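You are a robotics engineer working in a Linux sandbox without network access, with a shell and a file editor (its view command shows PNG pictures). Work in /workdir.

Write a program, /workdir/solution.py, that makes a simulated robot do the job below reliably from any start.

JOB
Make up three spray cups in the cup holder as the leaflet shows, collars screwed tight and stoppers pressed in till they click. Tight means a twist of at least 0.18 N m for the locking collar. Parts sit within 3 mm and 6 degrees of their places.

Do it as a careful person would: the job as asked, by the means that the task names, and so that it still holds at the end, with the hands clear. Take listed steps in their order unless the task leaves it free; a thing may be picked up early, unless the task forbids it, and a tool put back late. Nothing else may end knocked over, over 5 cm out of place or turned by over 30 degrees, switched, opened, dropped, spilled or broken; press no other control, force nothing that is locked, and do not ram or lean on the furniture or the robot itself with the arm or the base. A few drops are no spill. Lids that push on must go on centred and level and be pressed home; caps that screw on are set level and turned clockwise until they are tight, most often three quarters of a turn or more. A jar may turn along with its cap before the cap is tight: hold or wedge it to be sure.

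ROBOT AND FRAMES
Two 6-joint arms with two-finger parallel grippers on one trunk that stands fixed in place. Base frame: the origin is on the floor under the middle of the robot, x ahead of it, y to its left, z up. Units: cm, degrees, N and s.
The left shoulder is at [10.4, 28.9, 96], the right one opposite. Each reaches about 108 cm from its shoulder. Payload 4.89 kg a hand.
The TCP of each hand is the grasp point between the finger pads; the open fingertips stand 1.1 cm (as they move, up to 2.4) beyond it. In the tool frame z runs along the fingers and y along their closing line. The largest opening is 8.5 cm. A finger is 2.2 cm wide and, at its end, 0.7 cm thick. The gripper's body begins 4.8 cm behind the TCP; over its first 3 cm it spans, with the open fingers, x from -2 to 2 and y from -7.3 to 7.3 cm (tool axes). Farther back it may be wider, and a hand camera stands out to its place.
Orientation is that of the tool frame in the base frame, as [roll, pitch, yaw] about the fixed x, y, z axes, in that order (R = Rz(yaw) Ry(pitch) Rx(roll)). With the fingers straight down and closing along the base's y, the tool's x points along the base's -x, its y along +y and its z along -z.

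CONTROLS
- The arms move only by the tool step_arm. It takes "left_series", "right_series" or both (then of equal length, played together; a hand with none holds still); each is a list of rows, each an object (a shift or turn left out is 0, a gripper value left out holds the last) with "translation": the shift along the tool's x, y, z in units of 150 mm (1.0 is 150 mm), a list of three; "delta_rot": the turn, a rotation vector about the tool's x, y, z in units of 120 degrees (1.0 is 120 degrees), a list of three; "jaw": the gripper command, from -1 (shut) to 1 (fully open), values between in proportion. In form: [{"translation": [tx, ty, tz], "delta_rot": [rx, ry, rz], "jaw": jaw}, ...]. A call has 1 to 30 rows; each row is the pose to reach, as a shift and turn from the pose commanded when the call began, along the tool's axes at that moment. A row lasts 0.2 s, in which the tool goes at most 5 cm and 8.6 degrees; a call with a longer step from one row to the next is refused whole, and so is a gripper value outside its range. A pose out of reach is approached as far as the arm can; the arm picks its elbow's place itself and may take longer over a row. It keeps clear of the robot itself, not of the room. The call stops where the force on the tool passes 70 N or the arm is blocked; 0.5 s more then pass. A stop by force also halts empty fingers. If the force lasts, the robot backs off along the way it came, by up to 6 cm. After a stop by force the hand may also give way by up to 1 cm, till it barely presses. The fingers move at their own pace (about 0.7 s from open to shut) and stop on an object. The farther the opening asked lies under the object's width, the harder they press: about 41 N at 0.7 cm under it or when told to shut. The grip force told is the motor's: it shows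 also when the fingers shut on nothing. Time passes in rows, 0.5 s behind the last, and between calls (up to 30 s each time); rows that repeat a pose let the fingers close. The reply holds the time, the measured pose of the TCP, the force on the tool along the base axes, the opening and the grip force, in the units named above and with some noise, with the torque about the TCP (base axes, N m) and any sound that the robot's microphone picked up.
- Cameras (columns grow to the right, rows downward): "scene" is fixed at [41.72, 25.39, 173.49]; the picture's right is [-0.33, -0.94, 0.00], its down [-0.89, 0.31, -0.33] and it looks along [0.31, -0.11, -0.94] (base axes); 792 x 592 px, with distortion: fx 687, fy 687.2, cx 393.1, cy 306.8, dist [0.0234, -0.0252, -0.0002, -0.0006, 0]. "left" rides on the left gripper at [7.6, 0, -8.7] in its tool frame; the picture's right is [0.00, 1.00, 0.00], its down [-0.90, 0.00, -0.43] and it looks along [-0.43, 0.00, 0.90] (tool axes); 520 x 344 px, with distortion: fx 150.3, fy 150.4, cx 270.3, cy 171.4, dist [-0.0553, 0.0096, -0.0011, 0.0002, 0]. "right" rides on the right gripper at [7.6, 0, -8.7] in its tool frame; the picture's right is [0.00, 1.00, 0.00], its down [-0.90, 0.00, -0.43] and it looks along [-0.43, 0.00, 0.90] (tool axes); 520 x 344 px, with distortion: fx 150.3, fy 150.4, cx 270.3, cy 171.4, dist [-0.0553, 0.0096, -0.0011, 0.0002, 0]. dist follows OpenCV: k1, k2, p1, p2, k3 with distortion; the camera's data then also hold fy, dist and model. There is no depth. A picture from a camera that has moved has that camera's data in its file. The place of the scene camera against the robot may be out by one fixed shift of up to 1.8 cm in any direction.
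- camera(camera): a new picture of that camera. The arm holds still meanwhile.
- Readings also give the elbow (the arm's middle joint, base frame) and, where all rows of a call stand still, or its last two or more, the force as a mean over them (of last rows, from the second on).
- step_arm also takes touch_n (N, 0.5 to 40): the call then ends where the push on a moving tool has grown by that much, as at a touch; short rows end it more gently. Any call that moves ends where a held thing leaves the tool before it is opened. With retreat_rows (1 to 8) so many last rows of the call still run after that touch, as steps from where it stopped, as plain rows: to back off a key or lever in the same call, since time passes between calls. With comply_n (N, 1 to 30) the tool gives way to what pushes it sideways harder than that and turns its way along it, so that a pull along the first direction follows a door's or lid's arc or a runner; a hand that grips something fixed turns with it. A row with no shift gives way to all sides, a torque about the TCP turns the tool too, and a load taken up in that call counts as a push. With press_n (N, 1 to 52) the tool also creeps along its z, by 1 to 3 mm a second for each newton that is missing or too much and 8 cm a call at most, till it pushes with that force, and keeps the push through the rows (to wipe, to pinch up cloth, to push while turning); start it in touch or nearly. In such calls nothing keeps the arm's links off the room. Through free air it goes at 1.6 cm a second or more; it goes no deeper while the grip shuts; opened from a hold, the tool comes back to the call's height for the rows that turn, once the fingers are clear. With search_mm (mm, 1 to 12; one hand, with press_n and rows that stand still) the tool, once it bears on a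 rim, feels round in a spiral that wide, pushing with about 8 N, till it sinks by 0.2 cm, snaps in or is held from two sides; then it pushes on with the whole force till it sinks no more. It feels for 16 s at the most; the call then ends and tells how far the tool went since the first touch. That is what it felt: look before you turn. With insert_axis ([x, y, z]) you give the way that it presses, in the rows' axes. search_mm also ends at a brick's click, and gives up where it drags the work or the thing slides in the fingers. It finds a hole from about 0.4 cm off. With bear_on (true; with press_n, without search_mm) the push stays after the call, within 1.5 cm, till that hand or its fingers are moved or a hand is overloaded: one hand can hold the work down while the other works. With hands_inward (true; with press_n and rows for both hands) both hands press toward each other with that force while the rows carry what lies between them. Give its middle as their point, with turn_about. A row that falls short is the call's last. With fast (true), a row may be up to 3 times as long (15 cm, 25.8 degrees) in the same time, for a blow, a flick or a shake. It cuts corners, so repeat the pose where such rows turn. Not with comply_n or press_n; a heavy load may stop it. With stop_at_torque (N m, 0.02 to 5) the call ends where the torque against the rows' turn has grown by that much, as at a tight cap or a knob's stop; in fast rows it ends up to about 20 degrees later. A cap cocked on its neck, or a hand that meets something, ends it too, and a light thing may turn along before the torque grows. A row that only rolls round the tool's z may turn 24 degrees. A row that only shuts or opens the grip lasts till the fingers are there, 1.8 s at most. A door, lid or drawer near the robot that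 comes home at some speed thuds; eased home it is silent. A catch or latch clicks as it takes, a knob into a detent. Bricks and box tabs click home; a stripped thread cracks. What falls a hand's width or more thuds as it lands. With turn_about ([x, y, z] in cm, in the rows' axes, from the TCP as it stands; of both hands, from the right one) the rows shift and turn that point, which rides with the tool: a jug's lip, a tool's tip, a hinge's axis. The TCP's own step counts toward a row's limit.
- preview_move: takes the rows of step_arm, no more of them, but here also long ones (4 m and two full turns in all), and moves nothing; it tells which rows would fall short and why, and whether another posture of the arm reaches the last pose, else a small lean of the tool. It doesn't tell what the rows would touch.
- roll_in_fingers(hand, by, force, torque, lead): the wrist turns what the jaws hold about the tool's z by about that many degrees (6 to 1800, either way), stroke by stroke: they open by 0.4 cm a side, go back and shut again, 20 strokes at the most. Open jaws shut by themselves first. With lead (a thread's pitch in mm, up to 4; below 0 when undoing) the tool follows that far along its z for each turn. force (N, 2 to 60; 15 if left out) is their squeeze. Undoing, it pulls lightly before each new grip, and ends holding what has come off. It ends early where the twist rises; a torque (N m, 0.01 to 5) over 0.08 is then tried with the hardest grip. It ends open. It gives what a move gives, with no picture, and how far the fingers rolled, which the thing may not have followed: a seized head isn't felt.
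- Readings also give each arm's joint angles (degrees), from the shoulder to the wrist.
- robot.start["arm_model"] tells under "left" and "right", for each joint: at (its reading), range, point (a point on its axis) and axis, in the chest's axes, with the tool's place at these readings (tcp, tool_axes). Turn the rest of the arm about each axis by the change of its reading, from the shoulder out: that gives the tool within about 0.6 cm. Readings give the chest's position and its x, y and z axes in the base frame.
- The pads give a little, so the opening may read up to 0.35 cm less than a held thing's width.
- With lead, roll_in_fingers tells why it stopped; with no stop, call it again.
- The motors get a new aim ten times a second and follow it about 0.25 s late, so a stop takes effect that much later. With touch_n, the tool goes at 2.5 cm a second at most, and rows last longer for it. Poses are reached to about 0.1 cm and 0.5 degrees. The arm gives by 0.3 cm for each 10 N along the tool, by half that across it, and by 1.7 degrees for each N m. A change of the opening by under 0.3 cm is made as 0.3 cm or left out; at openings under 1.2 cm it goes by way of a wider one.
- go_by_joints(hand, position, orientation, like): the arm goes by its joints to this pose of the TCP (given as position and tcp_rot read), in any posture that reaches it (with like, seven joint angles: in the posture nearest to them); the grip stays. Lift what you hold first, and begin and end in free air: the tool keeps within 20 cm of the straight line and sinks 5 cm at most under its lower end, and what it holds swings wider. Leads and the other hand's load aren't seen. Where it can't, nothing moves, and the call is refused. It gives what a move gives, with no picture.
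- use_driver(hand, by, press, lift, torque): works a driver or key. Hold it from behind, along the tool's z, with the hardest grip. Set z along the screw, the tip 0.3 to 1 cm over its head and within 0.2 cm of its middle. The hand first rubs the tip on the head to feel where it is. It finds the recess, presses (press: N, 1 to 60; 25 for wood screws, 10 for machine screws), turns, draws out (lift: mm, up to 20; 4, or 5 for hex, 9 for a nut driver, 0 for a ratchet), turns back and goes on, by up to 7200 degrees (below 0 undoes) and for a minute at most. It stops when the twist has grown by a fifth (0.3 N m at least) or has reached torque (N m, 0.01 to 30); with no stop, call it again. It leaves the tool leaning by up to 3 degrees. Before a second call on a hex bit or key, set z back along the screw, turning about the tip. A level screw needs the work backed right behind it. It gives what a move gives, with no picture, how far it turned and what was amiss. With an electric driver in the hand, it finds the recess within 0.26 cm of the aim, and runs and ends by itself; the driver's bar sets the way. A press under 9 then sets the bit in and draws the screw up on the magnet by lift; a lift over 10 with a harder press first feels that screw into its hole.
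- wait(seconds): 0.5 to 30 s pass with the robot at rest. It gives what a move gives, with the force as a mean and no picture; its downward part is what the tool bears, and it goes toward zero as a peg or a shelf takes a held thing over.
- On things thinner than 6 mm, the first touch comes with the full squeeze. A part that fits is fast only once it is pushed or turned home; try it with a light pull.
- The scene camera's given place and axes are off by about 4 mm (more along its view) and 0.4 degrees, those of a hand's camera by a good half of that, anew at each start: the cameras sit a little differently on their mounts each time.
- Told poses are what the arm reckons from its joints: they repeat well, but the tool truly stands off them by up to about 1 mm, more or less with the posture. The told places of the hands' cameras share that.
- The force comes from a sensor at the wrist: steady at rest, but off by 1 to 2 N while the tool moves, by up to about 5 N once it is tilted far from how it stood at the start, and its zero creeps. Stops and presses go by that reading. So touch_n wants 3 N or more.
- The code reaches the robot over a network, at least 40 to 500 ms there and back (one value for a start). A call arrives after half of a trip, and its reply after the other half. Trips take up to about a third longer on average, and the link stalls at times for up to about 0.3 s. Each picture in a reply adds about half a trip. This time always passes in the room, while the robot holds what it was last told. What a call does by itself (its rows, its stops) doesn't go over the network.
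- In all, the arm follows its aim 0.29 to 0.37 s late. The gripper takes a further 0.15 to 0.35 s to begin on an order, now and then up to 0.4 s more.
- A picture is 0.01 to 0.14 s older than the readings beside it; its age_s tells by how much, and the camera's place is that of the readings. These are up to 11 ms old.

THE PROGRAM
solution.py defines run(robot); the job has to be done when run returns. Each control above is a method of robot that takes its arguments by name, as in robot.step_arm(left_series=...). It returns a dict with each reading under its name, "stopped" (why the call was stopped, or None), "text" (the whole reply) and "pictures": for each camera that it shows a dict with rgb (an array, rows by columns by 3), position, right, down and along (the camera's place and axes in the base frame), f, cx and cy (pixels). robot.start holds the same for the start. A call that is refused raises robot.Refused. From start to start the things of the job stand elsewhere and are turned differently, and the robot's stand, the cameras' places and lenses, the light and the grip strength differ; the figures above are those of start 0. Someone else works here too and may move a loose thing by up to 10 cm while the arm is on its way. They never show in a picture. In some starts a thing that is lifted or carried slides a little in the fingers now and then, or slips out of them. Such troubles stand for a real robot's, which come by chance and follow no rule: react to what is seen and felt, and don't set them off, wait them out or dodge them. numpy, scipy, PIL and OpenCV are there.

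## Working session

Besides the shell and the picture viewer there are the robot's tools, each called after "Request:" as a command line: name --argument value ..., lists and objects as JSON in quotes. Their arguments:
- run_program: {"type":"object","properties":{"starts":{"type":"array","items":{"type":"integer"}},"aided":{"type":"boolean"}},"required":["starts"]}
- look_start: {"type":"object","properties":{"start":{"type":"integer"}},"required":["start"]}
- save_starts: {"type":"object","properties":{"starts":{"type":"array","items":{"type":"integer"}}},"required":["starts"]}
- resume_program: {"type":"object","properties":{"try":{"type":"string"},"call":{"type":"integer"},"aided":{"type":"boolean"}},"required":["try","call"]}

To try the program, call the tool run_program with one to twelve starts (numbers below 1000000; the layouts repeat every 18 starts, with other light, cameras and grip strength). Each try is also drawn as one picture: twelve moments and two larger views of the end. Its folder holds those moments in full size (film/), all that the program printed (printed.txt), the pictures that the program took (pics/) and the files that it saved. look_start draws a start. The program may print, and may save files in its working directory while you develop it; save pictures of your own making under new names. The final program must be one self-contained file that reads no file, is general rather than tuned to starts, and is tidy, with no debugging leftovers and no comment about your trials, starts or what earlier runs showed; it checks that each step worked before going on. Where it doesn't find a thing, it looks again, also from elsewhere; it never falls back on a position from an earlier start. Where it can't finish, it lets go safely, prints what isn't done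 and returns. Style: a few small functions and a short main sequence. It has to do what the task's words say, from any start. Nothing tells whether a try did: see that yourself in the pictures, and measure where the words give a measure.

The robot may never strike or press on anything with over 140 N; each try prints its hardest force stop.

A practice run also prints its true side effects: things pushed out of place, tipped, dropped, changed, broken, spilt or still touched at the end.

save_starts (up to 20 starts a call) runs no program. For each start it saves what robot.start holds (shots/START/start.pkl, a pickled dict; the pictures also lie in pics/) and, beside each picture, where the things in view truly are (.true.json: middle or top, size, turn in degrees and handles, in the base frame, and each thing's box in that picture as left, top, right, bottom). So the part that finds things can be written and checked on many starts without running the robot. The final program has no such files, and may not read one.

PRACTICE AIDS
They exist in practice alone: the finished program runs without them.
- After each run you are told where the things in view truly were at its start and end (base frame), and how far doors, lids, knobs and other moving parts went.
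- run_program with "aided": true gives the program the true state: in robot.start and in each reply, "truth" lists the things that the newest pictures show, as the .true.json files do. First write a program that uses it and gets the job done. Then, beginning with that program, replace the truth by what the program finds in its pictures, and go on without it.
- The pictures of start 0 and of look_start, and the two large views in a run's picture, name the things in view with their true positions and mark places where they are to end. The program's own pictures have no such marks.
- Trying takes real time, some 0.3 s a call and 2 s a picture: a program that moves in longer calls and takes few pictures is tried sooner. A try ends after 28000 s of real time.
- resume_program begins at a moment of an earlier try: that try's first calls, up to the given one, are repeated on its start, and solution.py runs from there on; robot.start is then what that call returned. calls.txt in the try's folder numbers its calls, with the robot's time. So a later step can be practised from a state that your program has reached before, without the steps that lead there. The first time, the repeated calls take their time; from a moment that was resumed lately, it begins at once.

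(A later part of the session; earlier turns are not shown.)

```bash
cd /workdir && cat src/d_part.py src/e_map.py
```

```text
# ---------------------------------------------------------------- the parts

@dataclass(eq=False)
class Solid:
    """A box, or a cylinder round its third axis, given by its middle, half sizes and axes."""
    centre: np.ndarray
    half: list
    axes: np.ndarray
    round: bool = False

    def gaps(self, points):
        """How far the points lie outside, across the third axis and along it."""
        x, y, z = np.moveaxis(abs((points - self.centre) @ self.axes), -1, 0)
        across = np.hypot(x, y) - self.half[1] if self.round else np.maximum(x - self.half[0], y - self.half[1])
        return across, z - self.half[2]

    def distance(self, points):
        return np.maximum(*self.gaps(points))


@dataclass(frozen=True)
class Kind:
    """A kind of part: a stack of cone slices (low height, low radius, high height, high radius), the tilts
    at which it rests, the radius of a hole through it, and how much it gives in a grip."""
    name: str
    colour: str
    slices: tuple
    rests: tuple
    hole: float = 0.0
    give: float = 0.03

    @property
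    def height(self):
        return self.slices[-1][2]

    @property
    def radius(self):
        return np.max(np.array(self.slices)[:, 1::2])


CUP = Kind("cup", "pale", ((0, 2.17, 7.2, 2.5),), (0, 87.4, 180))
LINER = Kind("liner", "pale", ((0, 1.85, 6.65, 2.15), (6.65, 2.5, 6.8, 2.5)), (0, 84.4, 180), give=0.5)
LID = Kind("lid", "teal", ((0, 1.95, 0.67, 1.95), (0.67, 2.46, 0.8, 2.47), (0.8, 1.92, 1.8, 1.92),
                           (1.8, 1.92, 2.25, 0.85), (2.25, 0.85, 3.6, 0.85)), (0, 120))
COLLAR = Kind("collar", "yellow", ((0, 2.84, 1.55, 2.95),), (0, 180), hole=1.95)
STOPPER = Kind("stopper", "red", ((0, 0.35, 0.12, 0.5), (0.12, 0.5, 0.8, 0.53), (0.8, 0.53, 1.08, 0.87), (1.08, 0.87, 1.4, 0.69),
                                  (1.4, 0.69, 2.36, 0.69), (2.36, 0.69, 2.48, 0.55)), (0, 99, 180))
SOCKET = Kind("socket", "dark", ((0, 0.95, 0.8, 0.95),), (0,))
KINDS = CUP, LINER, LID, COLLAR, STOPPER
SEAT = {CUP: 75.0, LINER: 75.5, LID: 81.6, COLLAR: 81.72, STOPPER: 84.45}
RESTING, FIXED = (2, 2, 0.08, 0.5, 0.5, 40), (0.1, 0.1, 0.01, 0.1, 0.1, 1)


@dataclass(eq=False)
class Part:
    """A part with the middle of its lower end and its axis; match tells how well it fitted the pictures."""
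    kind: Kind
    foot: np.ndarray
    axis: np.ndarray
    match: float = 0.0
    views: tuple = ()

    @property
    def centre(self):
        return self.foot + self.axis * self.kind.height / 2

    @property
    def tilt(self):
        return angle(self.axis, UP)

    @property
    def lowest(self):
        height, radius = np.reshape(self.kind.slices, (-1, 2)).T
        return self.foot[2] + np.min(height * self.axis[2] - radius * norm(self.axis[:2]))

    @property
    def solids(self):
        return [Solid(self.foot + (low + high) / 2 * self.axis, [0, max(radii), (high - low) / 2], frame(self.axis), True)
                for low, high, *radii in np.array(self.kind.slices)[:, [0, 2, 1, 3]]]

    def moved(self, position, axes):
        return Part(self.kind, position + axes @ self.foot, axes @ self.axis)

    def within(self, position, axes):
        return Part(self.kind, (self.foot - position) @ axes, self.axis @ axes)

    def resting(self, level):
        return replace(self, foot=self.foot + (level - self.lowest) * UP)

    def settled(self, level):
        """The part in the nearest pose in which it can rest on level ground."""
        tilt = min(self.kind.rests, key=lambda rest: abs(rest - self.tilt))
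        axis = turn(tilt * frame(self.axis)[:, 1]) @ UP
        return replace(self, foot=self.centre - axis * self.kind.height / 2, axis=axis).resting(level)

    def before(self, other, eye):
        """Whether the part is nearer to the eye than the other and close to the line of sight to it."""
        near, far = self.centre - eye, other.centre - eye
        reach = 0.7 * sum(max(part.kind.height, 2 * part.kind.radius) for part in (self, other))
        return near @ near < far @ far and norm(near - far * (near @ far) / (far @ far)) < reach

    def hides(self, eye, points):
        """Whether the lines from the eye through the points meet the part."""
        axes = frame(self.axis)
        start, rays = (eye - self.foot) @ axes, (points - eye) @ axes
        low, low_radius, high, high_radius = np.array(self.kind.slices).T[..., None]
        ends = (np.array([low, high]) - start[2]) / (rays[:, 2] + 1e-9)
        nearest = -(rays[:, :2] @ start[:2]) / (np.sum(rays[:, :2] ** 2, 1) + 1e-9)
        x, y, z = np.moveaxis(start + np.array([*ends, np.clip(nearest, ends.min(0), ends.max(0))])[..., None] * rays, -1, 0)
        return (np.hypot(x, y) < low_radius + (high_radius - low_radius) * (z - low) / (high - low)).any((0, 1))

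    def outline(self, eye):
        """Points of the outline seen from the eye, and the outward directions there."""
        axes = frame(self.axis)
        start = (eye - self.foot) @ axes
        height, radius = np.unique(np.reshape(self.kind.slices, (-1, 2)), axis=0).T[..., None, None]
        rims = radius * SPOKES + height * UP
        out = unit(np.cross(SPOKES[:, [1, 0, 2]] * [-1, 1, 0], rims - start))
        points, outward = [rims.reshape(-1, 3)], [(out * np.sign(np.sum(out * SPOKES, -1))[..., None]).reshape(-1, 3)]
        for low, low_radius, high, high_radius in self.kind.slices:
            slope = (high_radius - low_radius) / (high - low)
            cosine = (low_radius + slope * (start[2] - low)) / (norm(start[:2]) + 1e-9)
            rises = np.arange(0.2, high - low - 0.1, self.kind.radius / 5)[:, None]
            for side in (-1, 1) if abs(cosine) < 1 else ():
                spoke = heading(np.degrees(np.arctan2(start[1], start[0]) + side * np.arccos(cosine)))
                points.append((low_radius + slope * rises) * spoke + (low + rises) * UP)
                outward.append(unit(spoke - slope * UP) + 0 * rises)
        points, outward = self.foot + np.concatenate(points) @ axes.T, np.concatenate(outward) @ axes.T
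        shown = ~self.hides(eye, points + 0.02 * outward)
        points, outward = points[shown], outward[shown]
        if self.kind.hole:
            rim = self.kind.hole * SPOKES + self.kind.height * UP
            inward = unit(np.cross(rim - start, np.cross(SPOKES, UP))) * np.sign(start[2])
            through = norm(rim - (rim - start) * self.kind.height / (self.kind.height - start[2])) < 2.4
            points, outward = np.r_[points, self.foot + rim[through] @ axes.T], np.r_[outward, inward[through] @ axes.T]
        return points, outward


def edge_offsets(part, view, reach, others):
    """Outline points, their outward directions, cm per pixel, and the offset and strength of the edge there."""
    points, outward = part.outline(view.position)
    for other in others:
        shown = ~other.hides(view.position, points + 0.1 * outward)
        points, outward = points[shown], outward[shown]
    pixels = view.pixels(points)
    stride = view.pixels(points + 0.05 * outward) - pixels
    shown = view.clear(pixels + 2 * unit(stride))
    points, outward, pixels, stride = points[shown], outward[shown], pixels[shown], stride[shown]
    steps = np.arange(-reach - 1.5, reach + 1.6, 0.5)
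    shape, contrast = view.profiles(pixels[:, None] + steps[:, None] * unit(stride)[:, None], part.kind.colour)
    falls, steps = np.clip(shape[:, :-6] - shape[:, 6:], 0, 1), steps[3:-3]
    near = abs(steps - steps[(falls * np.exp(-0.5 * (steps / reach) ** 2)).argmax(1), None]) < 2.1
    slopes = (contrast[:, 2:-4] - contrast[:, 4:-2]) * near
    weights = np.maximum(slopes - 0.5 * slopes.max(1, keepdims=True), 0) + 1e-9 * near
    return points, outward, 0.05 / (norm(stride) + 1e-9), weights @ steps / weights.sum(1), (falls * near).max(1)


def fit(part, views, slack=(2, 2, 2, 40, 40, 40), reaches=(6, 5, 4, 3, 3, 3), others=()):
    """The part moved onto its outline in the views; slack is the shift and turn to be expected, by axis."""
    prior = np.diag(np.array([*slack[:3], *np.radians(slack[3:]), 0.3]) ** -2.0)
    moved, screens = np.zeros(7), [[other for other in others if other.before(part, view.position)] for view in views]
    for reach in reaches:
        points, outward, size, offset, strength = map(
            np.concatenate, zip(*(edge_offsets(part, view, reach, screen) for view, screen in zip(views, screens))))
        slopes = np.c_[np.c_[outward, np.cross(points - part.centre, outward)] / size[:, None], np.ones(len(size))]
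        errors, step = offset - moved[6], np.zeros(7)
        for spread in (reach / 2, reach / 4, reach / 5):
            weights = strength ** 2 / (1 + ((errors - slopes @ step) / spread) ** 2)
            step = np.linalg.solve(slopes.T * weights @ slopes + prior, slopes.T * weights @ errors - prior @ moved)
        moved += step
        axis = turn(np.degrees(step[3:6])) @ part.axis
        agreement = strength * np.exp(-((errors - slopes @ step) / 0.8) ** 2)
        part = Part(part.kind, part.centre + step[:3] - axis * part.kind.height / 2, axis,
                    agreement @ size ** -2 / (np.sum(size ** -2) + 1e-9) * min(len(size) / 15, 1), tuple(views))
    return part


def poses(kind, centre, level, tilts):
    """A part of this kind standing about that place, at these tilts and turned every way."""
    for tilt in tilts:
        for bearing in range(0, 360, 45) if tilt % 180 else [0]:
            axis = turn(tilt * heading(bearing)) @ UP
            yield Part(kind, centre - axis * kind.height / 2, axis).resting(level)


def whiteness(part, views):
    """How much brighter than its surroundings the part's mouth and upper side are, less what is bluish."""
    rim = part.foot + (2.2 * SPOKES + part.kind.height * UP) @ frame(part.axis).T
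    side = part.centre + np.outer(np.linspace(-2.5, 2.5, 36), part.axis) + 2 * UP
    rises = []
    for view in views:
        on, around = (view.colours(view.pixels(points)) for points in (rim if part.tilt < 45 else side, part.centre + 7 * SPOKES))
        shown, ground = on["clear"] > 0.9, around["clear"] * around["ground"] > 0.7
        if shown.sum() > 18 and ground.sum() > 5:
            white = on["bright"] - 4 * np.maximum(on["blue"] - 0.3, 0)
            rises.append(np.percentile(white[shown], 30) - np.median((around["bright"] + 0.35 * around["wood"])[ground]))
    return np.median(rises) if rises else np.nan


def coverage(part, view, colour):
    """The share of the part's edge at which the view shows this colour."""
    points, outward = part.outline(view.position)
    seen = view.colours(view.pixels(points - 0.35 * outward))
    shares = seen[colour][seen["clear"] > 0.9]
    return np.mean(shares > 0.75) if len(shares) > 15 else 0


def gone(parts, view):
    """Whether the view shows bare ground, and no outline, where one of the parts was."""
    return any(coverage(part, view, "ground") > 0.28 and fit(part, [view], FIXED, (3, 3)).match < 0.35 for part in parts)


def identify(kind, centre, level, views, others=(), *guesses):
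    """The part, in the pose that fits best, which the views show about that place; resting poses are preferred."""
    tries = [fit(part, views[:3], (1, 1, 0.3, 5, 5, 20), (8, 5, 3), others)
             for part in (*guesses, *poses(kind, centre, level, kind.rests))]
    if 0.2 < max(part.match for part in tries) < 0.4:
        tries += [fit(part, views[:3], (1, 1, 0.5, 15, 15, 20), (8, 5, 3), others) for part in poses(kind, centre, level, (25, 55))]
    best = sorted(tries, key=lambda part: -part.match)[:3]
    resting = max((fit(part.settled(level), views, RESTING, others=others) for part in best), key=lambda p: p.match)
    free = max((fit(part, views, others=others) for part in best), key=lambda p: p.match)
    leans = free.match - 0.08 > resting.match and free.lowest > BENCH - 0.4
    return free if leans and (resting.match < 0.45 or kind is not STOPPER) else resting


# ---------------------------------------------------------------- the bench

def find_ends(views, middle):
    """The x of the bench's front edge and the y of its left end, where the wall is."""
    points = lattice(middle[0] + np.arange(-40, 8, 0.5), middle[1] + np.arange(-15, 75, 0.5), [BENCH])[:, :, 0]
    seen = votes(views, points)
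    ground = seen["ground"] > 0.75 * seen["clear"] + 0.01
    front = np.argmax(ground[:, :100].mean(1) > 0.6)
    return points[front, 0, 0], points[0, np.flatnonzero(ground[front:].mean(0) > 0.4)[-1], 1]


def find_boards(views, middle, front):
    cells = lattice(np.arange(front, middle[0] + 25, 0.2), middle[1] + np.arange(-60, 60, 0.2), [BOARD])[:, :, 0]
    seen = votes(views, cells)
    wood = ndimage.binary_opening(seen["wood"] > 0.6 * seen["ground"] + 0.2, iterations=2)
    labels, last = ndimage.label(ndimage.binary_dilation(wood, iterations=12))
    for label in range(1, last + 1):
        if np.sum(wood & (labels == label)) > 2500:
            centre, size, bearing = cv2.minAreaRect(cells[wood & (labels == label)][:, :2].astype(np.float32))
            yield Solid(np.array([*centre, BENCH]), [size[0] / 2, size[1] / 2, BOARD - BENCH], turn(bearing * UP))


def find_leaflet(views, middle):
    """The leaflet, which stands behind the holder and leans back."""
    points = lattice(middle[0] + np.arange(5.5, 25, 0.1), middle[1] + np.arange(-16, 11.0), [BENCH])[:, :, 0]
    seen = votes(views, points)
    covered = seen["pale"] > 3 * seen["ground"]
    feet = points[ndimage.minimum_filter1d(covered, 8, axis=0, origin=-4).argmax(0), np.arange(points.shape[1])]
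    slope, start = stats.siegelslopes(feet[:, 0], feet[:, 1])
    foot = np.array([start + slope * middle[1], middle[1], BENCH])
    axes = turn(-np.degrees(np.arctan(slope)) * UP) @ turn([0, 27, 0])
    face = lattice([0], np.arange(-40, 40, 0.2), np.arange(6, 14.0))[0]
    seen = votes(views, foot + face @ axes.T)
    covered = seen["pale"] > 2 * seen["ground"]
    labels = ndimage.label(ndimage.binary_closing(covered.mean(1) > 0.4, iterations=8))[0]
    right, left = face[labels == labels[len(face) // 2], 0, 1][[0, -1]]
    return Solid(foot + axes @ [8, (left + right) / 2, 10], [8, (left - right) / 2, 20.5], axes)


def count(parts, kind):
    return sum(part.kind is kind for part in parts)


class Bench:
    """What stands where: the fixed things, the loose parts, and the parts that are in the holder."""

    def __init__(self, rings, views):
        self.rings, self.middle = rings, rings[1]
        self.front, self.left = find_ends(views, self.middle)
        self.wall = Solid(np.array([0, self.left + 100, 0]), [200, 100, 200], np.eye(3))
        self.leaflet = find_leaflet(views, self.middle)
        self.boards = list(find_boards(views, self.middle, self.front))
        way = unit(rings[2] - rings[0])
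        self.plate = Solid(self.middle * [1, 1, 0] + BENCH * UP, [12.5, 4.5, PLATE - BENCH], np.c_[way, np.cross(UP, way), UP])
        self.floors = [Solid(np.array([self.front + 100, 0, 0]), [100, 200, BENCH], np.eye(3)), self.plate, *self.boards]
        self.fixed = [self.wall, self.leaflet, *(Solid(ring - UP, [0, 2.75, 1.15], np.eye(3), True) for ring in rings)]
        self.loose, self.sockets, self.stacks = [], [], [[], [], []]

    @property
    def parts(self):
        return self.loose + self.sockets + sum(self.stacks, [])

    def solids(self, without=()):
        """All that stands on the floors."""
        return self.fixed + [solid for part in self.parts if part not in without for solid in part.solids]

    def stack_at(self, part):
        return self.stacks[norm(self.rings - part.foot).argmin()]

    def level(self, points):
        """The height of the floor under the points."""
        return np.max([np.where(floor.gaps(points)[0] < 0, floor.centre[2] + floor.half[2], BENCH) for floor in self.floors], 0)

    def top(self, index):
        return max([RING + 0.15] + [part.foot[2] + part.kind.height for part in self.stacks[index]])

    def seat(self, index):
        """The next part of the stack in its place."""
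        kind = KINDS[len(self.stacks[index])]
        return Part(kind, np.r_[self.rings[index, :2], SEAT[kind]], UP)

    def support(self, points, kind):
        """The height at which a part of this kind rests at the points, on a floor or on a stack."""
        return np.max([self.level(points)] + [SEAT.get(kind, 0) * (norm(points[..., :2] - ring[:2]) < 3)
                                              for ring, stack in zip(self.rings, self.stacks) if stack], 0)

    def traces(self, kind, views):
        """Points over the bench, and whether the views show something of that kind's colour at them."""
        cells = lattice(np.arange(self.front + 0.6, self.middle[0] + 22, 0.4), np.arange(self.middle[1] - 56, self.left - 1.5, 0.4),
                        np.arange(min(kind.radius, 0.6 * kind.height), kind.height, 2.5))
        level = self.support(cells, kind)
        cells[..., 2] += level
        seen = votes(views, cells)
        against = {"pale": 2 * seen["ground"], "yellow": seen["ground"] - seen["glare"], "dark": seen["wood"]}
        solid = seen[kind.colour] > np.maximum(2 * against.get(kind.colour, seen["ground"]), 1.2)
        solid &= (level == BOARD) | (kind is not SOCKET)
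        solid &= np.minimum(self.leaflet.distance(cells), self.wall.distance(cells)) > 1 + 5 * np.arange(cells.shape[2])
        solid &= (self.plate.gaps(cells)[0] > 0) | (kind.colour != "pale")
        return np.where(solid[:, :, :1], cells[:, :, 0], cells[:, :, -1]), solid.any(2)

    def find(self, kind, views, found, thorough):
        """Adds the parts of this kind's colour that the views show; a thorough search settles for a poorer fit."""
        cells, solid = self.traces(kind, views)
        spread = norm(lattice(*[np.arange(-17, 18) * 0.4] * 2))
        inner, outer = (spread >= kind.hole) & (spread < 0.9 * kind.radius), abs(spread - 6) < 0.8
        stamp = inner / inner.sum() - outer / outer.sum()
        for _ in range(25):
            rivals = [p for p in found if p.kind.colour == kind.colour or (kind is SOCKET and p.kind is not STOPPER)]
            for body in sum((part.solids for part in rivals), []):
                solid[solid] = body.distance(cells[solid]) > 0.3 * kind.radius
            solid[solid] = votes(views, cells[solid], [p for p in rivals if p.foot[2] > RING])[kind.colour] > 1.2
            share = ndimage.gaussian_filter(cv2.filter2D(solid * 1.0, -1, stamp), 0.7)
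            if share.max() < 0.3:
                break
            centre = cells.reshape(-1, 3)[share.argmax()]
            nearest = sorted(views, key=lambda view: norm(view.position - centre) + 50 * ~view.clear(view.pixels(centre)))[:5]
            level = self.support(centre, kind)
            part = identify(LINER if kind is CUP else kind, centre, level, nearest, found)
            if kind is CUP:
                part = identify(LINER if whiteness(part, nearest) > 0.2 else CUP, part.centre, level, nearest, found)
            solid &= norm(cells - centre) > 0.9 * kind.radius
            least = 0.28 if thorough and count(found, part.kind) < 3 else 0.36
            if part.match > least and part.centre[0] > self.front and self.leaflet.distance(part.centre) > 0.7 * kind.radius and all(
                    norm(part.centre - p.centre) > 0.6 * (kind.radius + p.kind.radius) for p in rivals):
                found.append(part)

    def find_parts(self, views, thorough=False):
        found = sum(self.stacks, [])
        for kind in CUP, LID, COLLAR, STOPPER, SOCKET:
            self.find(kind, views, found, thorough)
        self.loose = [part for part in found if part.kind is not SOCKET and part not in sum(self.stacks, [])]
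        self.sockets = [part for part in found if part.kind is SOCKET]

    @property
    def complete(self):
        return all(count(self.parts, kind) >= 3 for kind in KINDS)
```

```bash
cd /workdir && cat src/f_plan.py
```

```text
# ---------------------------------------------------------------- grips and ways

@dataclass(frozen=True)
class Grip:
    """A hold on a part: the fingers' lean from its axis, how far their tips reach past the axis and at what
    height, the width between the pads, the hand's turn about the fingers, and how much it is to be avoided."""
    lean: float
    past: float
    height: float
    width: float
    twist: float = 0
    cost: float = 0

    def poses(self, part):
        """The tool's positions and axes for this hold, from all round the part."""
        around = frame(part.axis) @ turn(np.outer(np.arange(0, 360, 10), UP))
        axes = around @ turn([0, -self.lean, 0]) @ DOWN @ turn([0, 0, self.twist])
        return part.foot + around @ [self.past, 0, self.height] - tip_length(self.width) * axes[..., 2], axes


def from_above(width, *rows):
    """Holds from which a part can be set upright; the steeper the better."""
    return [Grip(lean, past, height, width, twist, lean / 30) for lean, past, height in rows for twist in (0, 180)]


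def from_aside(depth, *rows, twist=0):
    """Holds for a part that lies, in which the pads' corners reach so deep past its axis."""
    return [Grip(lean, depth - 1.1 * abs(np.cos(np.radians(lean))), height, width, twist + flip, cost)
            for lean, height, width, cost in rows for flip in (0, 180)]


GRIPS = {
    CUP: from_above(5, (0, 0, 6), (15, 0, 6.1), (30, 0.2, 6.2), (45, 0.4, 6.2), (55, 0.6, 6.3))
    + from_aside(1.3, (70, 3.5, 4.75, 0.3), (87, 3.8, 4.75, 0), (105, 4.5, 4.75, 0.3), (120, 4.5, 4.75, 0.5), (135, 1.5, 4.5, 0.5))
    + from_aside(-0.5, (90, 3.6, 7.2, 4), twist=90),
    LINER: from_above(5, (0, 0, 6), (15, 0, 6), (30, 0.2, 6), (45, 0.4, 6), (55, 0.6, 6.1))
    + from_aside(1.2, (70, 3.5, 4.1, 0.3), (84, 3.8, 4.1, 0), (105, 4.5, 4.1, 0.3), (120, 4.5, 4.1, 0.5), (135, 1.5, 3.9, 0.5))
    + from_aside(-0.3, (90, 3.4, 7.2, 4), twist=90),
    LID: from_above(1.7, (0, 0, 2.6), (15, 0, 2.7), (30, 0.2, 2.85), (45, 0.35, 3.1)) + from_aside(1, (85, 1.2, 4.95, 0)),
    COLLAR: from_above(5.8, (0, 0, 0.4), (15, 0.1, 0.55), (30, 0.3, 0.8), (45, 0.5, 1.05), (180, 0, 1.15))
    + from_aside(1, (122, 0.5, 5.8, 0)),
    STOPPER: from_above(1.4, (0, 0, 1.45), (15, 0, 1.55), (30, -0.1, 1.65), (45, -0.2, 1.55))
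    + from_aside(0.62, (99, 2.45, 1.4, 0), (99, 1.5, 1.75, 0.3), (99, 0.5, 1.75, 0.6), (75, 0.3, 1.75, 0.6), (120, 1.9, 1.75, 0.5),
                 (140, 1.6, 1.75, 0.5)) + from_aside(0.7, (99, 1.24, 2.5, 2), twist=90),
}
LAID = {CUP: (87.4, 0), LINER: (84.4, 0), LID: (0, 30), COLLAR: (0, 65, 180), STOPPER: (99,)}
SLACK, BACK, UNSURE = 0.9, 5.0, 30


def hand_shape(opening, load=None):
    """Balls (middles in the tool frame, radii) that stand for the hand and for what it carries."""
    boxes = finger_boxes(opening) + [((6.3, 9.9), (-1.8, 1.8), (-11.6, -8)), ((-6, -3.7), (-2, 2), (-12, -8))]
    balls = [[0, 0, z, 4.5] for z in (-12.5, -15, -18, -21)]
    for box in boxes:
        behind = tip_length(opening) - box[2][1]
        step, margin = (0.55, 0) if behind < 0.1 else (1.2, 0.1) if behind < 1 else (2, 0.4)
        balls += lattice(*(np.linspace(a, b, round((b - a) / step) + 1) for a, b in box), [margin]).reshape(-1, 4).tolist()
    for height, radius in np.reshape(load.kind.slices, (-1, 2)) if load else ():
        rim = load.foot + (radius * heading(np.arange(0, 360, 30)) + height * UP) @ frame(load.axis).T
        balls += np.pad(rim, ((0, 0), (0, 1))).tolist()
    return np.array(balls)


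def clearance(arm, positions, axes, shape, solids):
    """For each pose, the least gap between the solids and the hand or wrist."""
    end, link = arm.wrist(positions, axes[..., 2])
    centre = positions - 24.2 * axes[..., 2]
    points = np.concatenate([positions[:, None] + shape[:, :3] @ axes.transpose(0, 2, 1),
                             np.stack([centre, centre - 10 * link, end], 1)], 1)
    radii = np.r_[shape[:, 3], 6, 6, 6]
    near = [solid for solid in solids if solid.distance(positions).min() < 25 or solid.distance(end).min() < 12]
    return np.min([(solid.distance(points) - radii).min(1) for solid in near], 0, initial=20)


def ways(bench, arms, part, grips, without=()):
    """For each arm and grip that can hold the part as it stands: the cost and the tool's pose of the best way."""
    solids, best = bench.solids([part, *without]), {}
    for arm, grip in itertools.product(arms, grips):
        positions, axes = grip.poses(part)
        free = arm.reaches(positions, axes) & arm.reaches(positions + 8 * UP, axes)
        free &= arm.reaches(positions - BACK * axes[..., 2], axes) & (abs(axes[:, 2, 1]) < 0.5)
        if not free.any() or (part.foot[1] - bench.middle[1]) * arm.side < -14:
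            continue
        positions, axes = positions[free], axes[free]
        shape = hand_shape(grip.width + SLACK) + [0, 0, tip_length(grip.width) - tip_length(grip.width + SLACK), 0]
        gap = clearance(arm, positions, axes, shape, solids)
        costs = (grip.cost + angle(axes[..., 2], -UP) / 60 + 2 * abs(axes[:, 2, 1]) + abs(arm.roll(positions, axes)) / 300
                 + ramp(arm.stretch(positions, axes[..., 2]), 72, 80) + 2 * ramp(gap, 0.5, 0) + 0.5 * ramp(gap, 2.5, 0))
        costs[(gap < 0.05) | (clearance(arm, positions, axes, shape, bench.floors) < 0.08)
              | (clearance(arm, positions - BACK * axes[..., 2], axes, shape, [bench.wall]) < 1)] = np.inf
        if costs.min() < np.inf:
            best[arm, grip] = costs.min(), (positions[costs.argmin()], axes[costs.argmin()])
    return best


@dataclass
class Move:
    """A way to carry a part to a goal, with the tool's poses at both ends."""
    cost: float
    arm: Arm
    grip: Grip
    part: Part
    goal: Part
    start: tuple
    end: tuple


def moves(part, starts, goal, ends):
    return [Move(starts[key][0] + ends[key][0], *key, part, goal, starts[key][1], ends[key][1]) for key in starts if key in ends]


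def free_spots(bench, part, near):
    """Level places with room round them where the part can be laid down, the nearest first and well apart."""
    spots = lattice(np.arange(bench.front + 8, bench.middle[0] + 6, 2), bench.middle[1] + np.arange(-40, 41, 2), [0]).reshape(-1, 3)
    spots[:, 2] = bench.level(spots)
    level = np.ptp(bench.level(spots[:, None] + 4.5 * heading(np.arange(0, 360, 30))), axis=1) == 0
    room = np.min([solid.distance(spots + 0.5 * UP) for solid in bench.solids([part])], 0)
    spots = spots[level & (room > part.kind.height / 2 + 2.5) & (spots[:, 2] != PLATE)]
    while len(spots):
        spot = spots[norm(spots - near).argmin()]
        spots = spots[norm(spots - spot) > 7]
        yield spot


def plan(bench, arms, seat):
    """The moves that take a loose part to the seat or, failing that, to a place from which it can go there.
    A part that lies on the holder is cleared away first."""
    parts, grips = [part for part in bench.loose if part.kind is seat.kind], GRIPS[seat.kind]
    strays = [part for part in parts if bench.plate.gaps(part.centre)[0] < 0]
    ends = ways(bench, arms, seat, grips, bench.stack_at(seat) + strays)
    options = [move for part in parts if not strays
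               for move in moves(part, ways(bench, arms, part, {grip for _, grip in ends}), seat, ends)]
    for part in () if options else strays or parts:
        starts = ways(bench, arms, part, grips)
        useful = {grip for _, grip in [*starts, *ends]}
        for spot in itertools.islice(free_spots(bench, part, seat.foot - [11, 0, 0]), 8 if starts else 0):
            for goal in poses(part.kind, spot, spot[2], LAID[part.kind]):
                between = ways(bench, arms, goal, useful, [part])
                onward = min([move.cost for move in moves(goal, between, seat, ends)],
                             default=UNSURE if norm(goal.centre - part.centre) > 4 else np.inf)
                options += [replace(move, cost=move.cost + onward) for move in moves(part, starts, goal, between)]
            if any(move.cost < UNSURE for move in options):
                break
    options = [move for move in options if move.cost < np.inf]
    if not options:
        raise Trouble(f"no way to bring a {seat.kind.name} to the holder")
    return options


def detour(bench, arm, end):
    """The poses that lead a load along the front of the holder instead of across it."""
    way = arm.path(arm.pose, end, 1.5)
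    places = np.array([arm.load.moved(*pose).centre for pose in way])
    across = np.flatnonzero((bench.plate.gaps(places)[0] < 2) & (norm(places[:, :2] - places[-1, :2]) > 4))
    for i in across[[0, -1]] if len(across) and np.ptp(places[across, 1]) > 3 else ():
        position = way[i][0] + [bench.middle[0] - 7.5 - places[i, 0], 0, 0]
        yield position, arm.axes_at(position, way[i][1][:, 2], arm.roll(*way[i]))


def route(bench, arm, end, opening):
    """The poses at which a clear way to the end pose bends: it rises, goes across above the parts and comes down."""
    shape = hand_shape(opening, arm.load)
    solids = bench.solids() + [Solid(np.zeros(3), [300, 300, 82.4], np.eye(3))]
    corners = [arm.pose, *(detour(bench, arm, end) if arm.load else ()), end]
    for height in np.arange(84, 112, 1.5):
        bends = [arm.drawn_in(np.maximum(position, [-np.inf, -np.inf, height]), axes) for position, axes in corners]
        positions, axes = map(np.array, zip(bends[0], *(pose for leg in zip(bends, bends[1:]) for pose in arm.path(*leg, 1.5))))
        if clearance(arm, positions, axes, shape, solids).min() > 0.8:
            return bends
    raise Trouble(f"no clear way for the {arm.name} arm")
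```

```bash
cd /workdir && cat src/g_job.py
```

```text
# ---------------------------------------------------------------- the job

# What shows from above on a stack of 0 to 5 parts: the height, the bright and dark radii, and the least contrast.
MARKS = [(RING, RING_RADII, 0.55), (82.2, (2.42, 2.2, 2.68), 0.08), (82.3, (2.25, 1.9, 2.65), 0.46),
         *[(85.2, (0.63, 0.41), 0.2)] * 2, (86.9,)]
ABOVE = Grip(0, -7.6, 3.5, 6, 180), Grip(20, -3.7, 3.5, 6, 180, 0.3)
SWEEPS = ((-6, 19), (-6, 38), (5, 38), (5, 19)), ((-14, 30), (-1, 41), (1, 28), (2, 6), (-12, 4))
NUDGES = np.array([0 * UP, *0.16 * heading([0, 180, 60, 240, 120, 300]), *0.3 * heading(np.arange(12) * 210),
                   *0.45 * heading([0, 180])])
TIGHT = 0.3


class Job:
    """The steps of the job, done with both arms."""

    def __init__(self, robot):
        readings = dict(robot.start)
        self.arms = [Arm(robot, name, readings) for name in ("left", "right")]
        self.bench, self.setbacks, self.tried, self.dice = None, 0, Counter(), np.random.default_rng(0)

    def other(self, arm):
        return self.arms[arm is self.arms[0]]

    def go(self, arm, position, axes, opening=None):
        """Takes the hand to the pose through free air."""
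        bends = route(self.bench, arm, (position, axes), max(opening or 0, arm.opening)) if self.bench else ()
        for pose in *bends, (position, axes):
            if arm.off(*pose) > 0.25 or (opening is not None and abs(opening - arm.opening) > 0.3):
                sinks = pose[0][2] < min(arm.pose[0][2] - 1, 90)
                stopped = arm.move(*pose, opening, **({"touch_n": 15} if sinks else {}))
                if stopped or (arm.load and not arm.holds):
                    raise Trouble(stopped or "the part slipped out")
        if arm.off(position, axes) > 0.6:
            raise Trouble(f"the {arm.name} arm fell short")

    def park(self, arm):
        """Takes the hand out of the other's way."""
        self.go(arm, arm.rings[1] * [1, 1, 0] + [-10, 38 * arm.side, 98], DOWN)

    def sweep(self, arm, offsets):
        """Views of the arm's side of the bench."""
        views = []
        for x, y in offsets:
            self.go(arm, *arm.drawn_in(arm.rings[1] * [1, 1, 0] + [x, y * arm.side, 96], DOWN), 8.5)
            views.append(arm.look())
        self.park(arm)
        return views

    def calibrate(self, arm):
        """Finds the holder and calibrates the arm's camera on its rings; returns the first view."""
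        for x, y in (75, 18), (62, 8), (82, 5):
            self.go(arm, *arm.drawn_in(np.array([x, y * arm.side, 106]), DOWN))
            views = [arm.look()]
            rings = find_holder(views[0])
            if rings is not None:
                break
        else:
            raise Trouble("the holder is not in sight")
        place = rings[1] * [1, 1, 0] + [-5, 3 * arm.side, 89]
        self.go(arm, place + 12 * UP, DOWN)
        self.go(arm, place, DOWN)
        for roll in -135, -45, 45, 135:
            arm.roll_to(roll)
            views.append(arm.look())
        arm.roll_to(0)
        arm.mount, arm.rings = calibrate(views, rings)
        self.go(arm, place + 7 * UP, DOWN)
        return views[0]

    def set_up(self):
        for arm in self.arms:
            self.go(arm, np.array([65, 30 * arm.side, 106]), DOWN, 8.5)
        views = []
        for arm in self.arms:
            views += [self.calibrate(arm), *self.sweep(arm, SWEEPS[0])]
        self.bench = Bench(np.mean([arm.rings for arm in self.arms], 0), views)
        self.bench.find_parts(views)

    def survey(self):
        """Finds the loose parts anew; where one is missing, looks from more places."""
        views = []
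        for offsets in SWEEPS:
            for arm in self.arms:
                self.park(self.other(arm))
                views += self.sweep(arm, offsets)
            self.bench.find_parts(views, thorough=offsets is SWEEPS[-1])
            if self.bench.complete:
                return

    def review(self, kind):
        """Takes note of parts, up to this kind, that have fallen into their places."""
        for index, stack in enumerate(self.bench.stacks):
            if len(stack) <= KINDS.index(kind):
                arm = self.turner(index)
                stack.append(self.bench.seat(index))
                try:
                    self.sight(arm, index)
                except Trouble:
                    stack.pop()

    def look_down(self, arm, point):
        """A view of the point from straight above, if the hand can get there."""
        options = ways(self.bench, [arm], Part(CUP, point, UP), ABOVE)
        if options:
            self.go(arm, *min(options.values(), key=lambda way: way[0])[1], 7)
            return arm.look()

    def sight(self, arm, index):
        """The middle of the top of the stack, as the arm's camera sees it."""
        stack = self.bench.stacks[index]
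        height, *mark = MARKS[len(stack)]
        expected = np.r_[arm.rings[index, :2], height]
        view = self.look_down(arm, expected)
        centre = view and (find_ring(view, expected, *mark) if mark else expected)
        if centre is None or norm(centre - expected) > 0.45 or (stack and coverage(stack[-1], view, stack[-1].kind.colour) < 0.7):
            raise Misplaced("the top of the stack is not as it should be")
        if stack:
            top = fit(stack[-1], [view], FIXED, (3, 3, 3))
            centre += top.match ** 2 * (top.foot - centre)
        return centre[:2]

    def approach(self, move):
        """Brings the open hand near the part and looks again; tells whether the part lies as it was thought to."""
        bench, arm, part = self.bench, move.arm, move.part
        position, axes = move.start
        slanted = part.tilt > 20 or angle(axes[:, 2], -UP) > 20
        above = slanted and self.look_down(arm, part.centre + (part.centre[2] - part.lowest) * UP)
        reach = (16, 0.1, 0.1, 0)[min(self.setbacks, 3)]
        watched = [other for other in bench.loose if norm(other.centre - part.centre) < reach]
        if not (above and gone(watched, above)):
            self.go(arm, position - BACK * axes[:, 2], axes, min(move.grip.width + 2.5, 8.5))
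        views = [view for view in (above, arm.look()) if view]
        if gone(watched, views[0]):
            raise Trouble("a part is no longer where it was")
        others = [other for other in bench.parts if other is not part]
        seen = identify(part.kind, part.centre, bench.support(part.centre, part.kind), [*views, *part.views][:4], others, part)
        same = norm(seen.centre - part.centre) < 0.6 and angle(seen.axis, part.axis) < 15
        part.foot, part.axis, part.views = seen.foot, seen.axis, seen.views
        return same

    def pick(self, move):
        arm, part, grip = move.arm, move.part, move.grip
        self.tried[grip.lean, grip.height] += 1
        positions, axes = grip.poses(part)
        nearest = np.einsum("nij,ij->n", axes, move.start[1]).argmax()
        position, axes = positions[nearest], axes[nearest]
        arm.move(position - (BACK - 1) * axes[:, 2], axes, grip.width + SLACK)
        if arm.move(position, axes, pace=0.4, touch_n=6):
            raise Trouble(f"the hand met something at the {part.kind.name}")
        arm.grip(grip.width - 0.8)
        if not arm.holds or abs(arm.opening + part.kind.give - grip.width) > (0.5 if part.kind is STOPPER else 0.3):
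            raise Trouble(f"the {part.kind.name} is not in the fingers as it should be")
        self.bench.loose.remove(part)
        arm.load, arm.errand = part.within(*arm.pose), move
        arm.shift(2 * UP, pace=1)

    def lower(self, arm, goal, axes):
        """Lowers the load until it touches; tells how far above the goal it then is."""
        arm.move(*arm.over(goal, -0.25, axes), pace=0.15, touch_n=4)
        if not arm.holds:
            raise Trouble("the part slipped out")
        return arm.load.moved(*arm.pose).foot[2] - goal.foot[2]

    def release(self, arm):
        arm.grip(arm.errand.grip.width + SLACK)
        arm.load = None
        arm.shift(UP - BACK * arm.pose[1][:, 2], pace=2)

    def lay_down(self, arm, goal, axes):
        """Sets the load down on the bench, to be taken up again."""
        self.go(arm, *arm.over(goal, 2, axes))
        self.lower(arm, goal, axes)
        self.release(arm)
        self.bench.loose.append(identify(goal.kind, goal.centre, self.bench.level(goal.centre), [arm.look()], (), goal))

    def insert(self, arm, goal, rise, axes):
        """Lowers the load into its seat from so high; where it bears on a rim, tries again a little to the side."""
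        self.go(arm, *arm.over(goal, rise, axes))
        for nudge in NUDGES @ frame(unit(np.cross(axes[:, 1], UP)))[:, ::-1].T:
            aim = replace(goal, foot=goal.foot + nudge)
            arm.move(*arm.over(aim, rise, axes), pace=0.5)
            short = self.lower(arm, aim, axes)
            if short < (0.6 if goal.kind is COLLAR else 0.45):
                return self.release(arm)
            rise = short + 0.7
            arm.shift(0.7 * UP, pace=0.3)
        raise Trouble(f"the {goal.kind.name} does not go in")

    def price(self, move):
        """The move's cost; after a setback, grips that were tried cost more and chance has a say."""
        return move.cost + self.setbacks * (self.dice.random() + 2 * self.tried[move.grip.lean, move.grip.height])

    def bring(self, index):
        """Moves a loose part onto the stack, or nearer to that end."""
        bench, seat = self.bench, self.bench.seat(index)
        move = min(plan(bench, self.arms, seat), key=self.price)
        arm = move.arm
        self.park(self.other(arm))
        if move.goal is seat:
            seat.foot[:2] = self.sight(arm, index)
        if not self.approach(move):
            return
        self.pick(move)
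        if move.goal is not seat:
            return self.lay_down(arm, move.goal, move.end[1])
        drop = 1.25 + 1.1 * np.sin(np.radians(move.grip.lean)) if seat.kind is LINER else 0
        goal = replace(seat, foot=seat.foot + drop * UP)
        self.insert(arm, goal, bench.top(index) + 1.3 - goal.foot[2], move.end[1])
        bench.stacks[index].append(seat)
        if seat.kind in (CUP, LINER, LID):
            self.sight(arm, index)

    def install(self, kind, index):
        """Builds the stack up to a part of this kind; after a setback it looks again and goes on from what it finds."""
        self.setbacks, self.tried, stack = 0, Counter(), self.bench.stacks[index]
        finish = {COLLAR: self.screw, STOPPER: self.press}.get(kind, lambda index: None)
        while self.setbacks < 8:
            try:
                if self.setbacks:
                    self.let_go()
                    self.review(kind)
                    self.survey()
                for _ in range(6):
                    if len(stack) <= KINDS.index(kind):
                        self.bring(index)
                    if len(stack) > KINDS.index(kind):
                        return finish(index)
            except Trouble as trouble:
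                print(f"{kind.name} {index + 1}: {trouble}")
                screwed_on = kind is STOPPER and stack[-1].kind is COLLAR
                if isinstance(trouble, Misplaced) and stack and not screwed_on:
                    stack.pop()
            self.setbacks += 1
        raise Trouble(f"{kind.name} {index + 1} could not be put in place")

    def let_go(self):
        """Puts back what a hand still carries, opens the hands and backs them off."""
        for arm in self.arms:
            if arm.load and arm.holds:
                self.lay_down(arm, arm.errand.part, arm.errand.start[1])
            arm.load = None
            if arm.opening < 7:
                arm.grip(arm.opening + 1.2)
            if arm.pose[0][2] < 88:
                arm.shift(-4 * arm.pose[1][:, 2], touch_n=15)

    def turner(self, index):
        """The arm that comes straight down on the stack with most ease; the other is sent out of its way."""
        arm = min(self.arms, key=lambda arm: arm.stretch(arm.rings[index] + 10 * UP, -UP))
        self.park(self.other(arm))
        return arm

    def turn_collar(self, arm, place, roll, work):
        """Grips the collar with the last joint at that angle, does the work, lets go and gives the work's result."""
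        arm.roll_to(roll)
        if arm.move(place, arm.axes_at(place, -UP, roll), pace=0.5, touch_n=8):
            raise Misplaced("the hand met something at the collar")
        arm.grip(0)
        if not 5.5 < arm.opening < 6.1:
            raise Misplaced("the collar is not on its cup")
        result = work()
        arm.grip(7)
        arm.move(place + 2.6 * UP, arm.axes_at(place, -UP, arm.roll(*arm.pose)))
        return result

    def tighten(self, arm, degrees):
        """Turns until the collar resists, then a little further; tells whether the twist was enough."""
        rest = arm.read("moment")[2]
        if arm.spin(degrees, 2, stop_at_torque=0.25):
            for _ in range(4):
                arm.spin(2.5, 1)
                if abs(arm.read("moment")[2] - rest) > TIGHT:
                    return True
        return False

    def screw(self, index):
        """Runs the collar down with one hand, then tightens it while the other holds the cup."""
        arm = self.turner(index)
        helper = self.other(arm)
        place = np.r_[self.sight(arm, index), 84.05]
        self.go(arm, place + 2.6 * UP, arm.axes_at(place, -UP, 0), 7)
        for degrees in 325, 160:
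            self.turn_collar(arm, place, -165, lambda: arm.spin(degrees, 14, press_n=13, stop_at_torque=0.3))
        bearing = -10 * helper.side
        far = arm.roll(place, turn((bearing + 180) * UP) @ DOWN)
        first, last = max(((max(far + k - 35, -168), min(far + k + 35, 168)) for k in (-360, 0, 360)), key=np.diff)
        arm.roll_to(first)
        axes = turn(bearing * UP) @ turn([0, -58, 0]) @ DOWN
        hold = place + helper.rings[index] - arm.rings[index] - 5.35 * UP + 0.3 * heading(bearing) - 2.2 * axes[:, 2]
        self.go(helper, hold - 12 * axes[:, 2], axes, 6.2)
        if helper.move(hold - 5.5 * axes[:, 2], axes) or helper.move(hold, axes, pace=0.5, touch_n=8):
            raise Trouble("the hand met something at the cup")
        helper.grip(0)
        tight = any(self.turn_collar(arm, place, first, lambda: self.tighten(arm, min(last - first - 10, 58))) for _ in range(16))
        helper.grip(6.2)
        helper.shift(-12 * axes[:, 2], pace=2)
        self.park(helper)
        if not tight:
            raise Trouble("the collar does not get tight")

    def clicked(self):
        """Whether a click has been heard for each stopper that is in a spout."""
        return sum(arm.snaps for arm in self.arms) >= sum(len(stack) == len(KINDS) for stack in self.bench.stacks)

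    def press(self, index):
        """Presses the stopper with the shut fingertips until it clicks."""
        arm = self.turner(index)
        place = np.r_[self.bench.stacks[index][-1].foot[:2], 89.35]
        self.go(arm, place + 1.5 * UP, arm.axes_at(place, -UP, 0), 0)
        touched = arm.shift(-2.1 * UP, pace=0.2, touch_n=4)
        for force in 25, 34, 44:
            if touched and not self.clicked():
                arm.step([{}] * 8, press_n=force)
        arm.shift(5 * UP)
        if not self.clicked():
            raise Misplaced("the stopper did not click")


def run(robot):
    job = Job(robot)
    steps = [(kind, index) for kind in KINDS for index in ((0, 1, 2) if kind in (CUP, LINER) else (2, 1, 0))]
    try:
        job.set_up()
        while steps:
            job.install(*steps[0])
            steps.pop(0)
    except (Trouble, robot.Refused, IndexError, ValueError) as trouble:
        print(f"Stopped: {trouble}. Not done:", ", ".join(f"{kind.name} {index + 1}" for kind, index in steps))
    with contextlib.suppress(Trouble, robot.Refused):
        job.let_go()
        for arm in job.arms if job.bench else ():
            job.park(arm)
```

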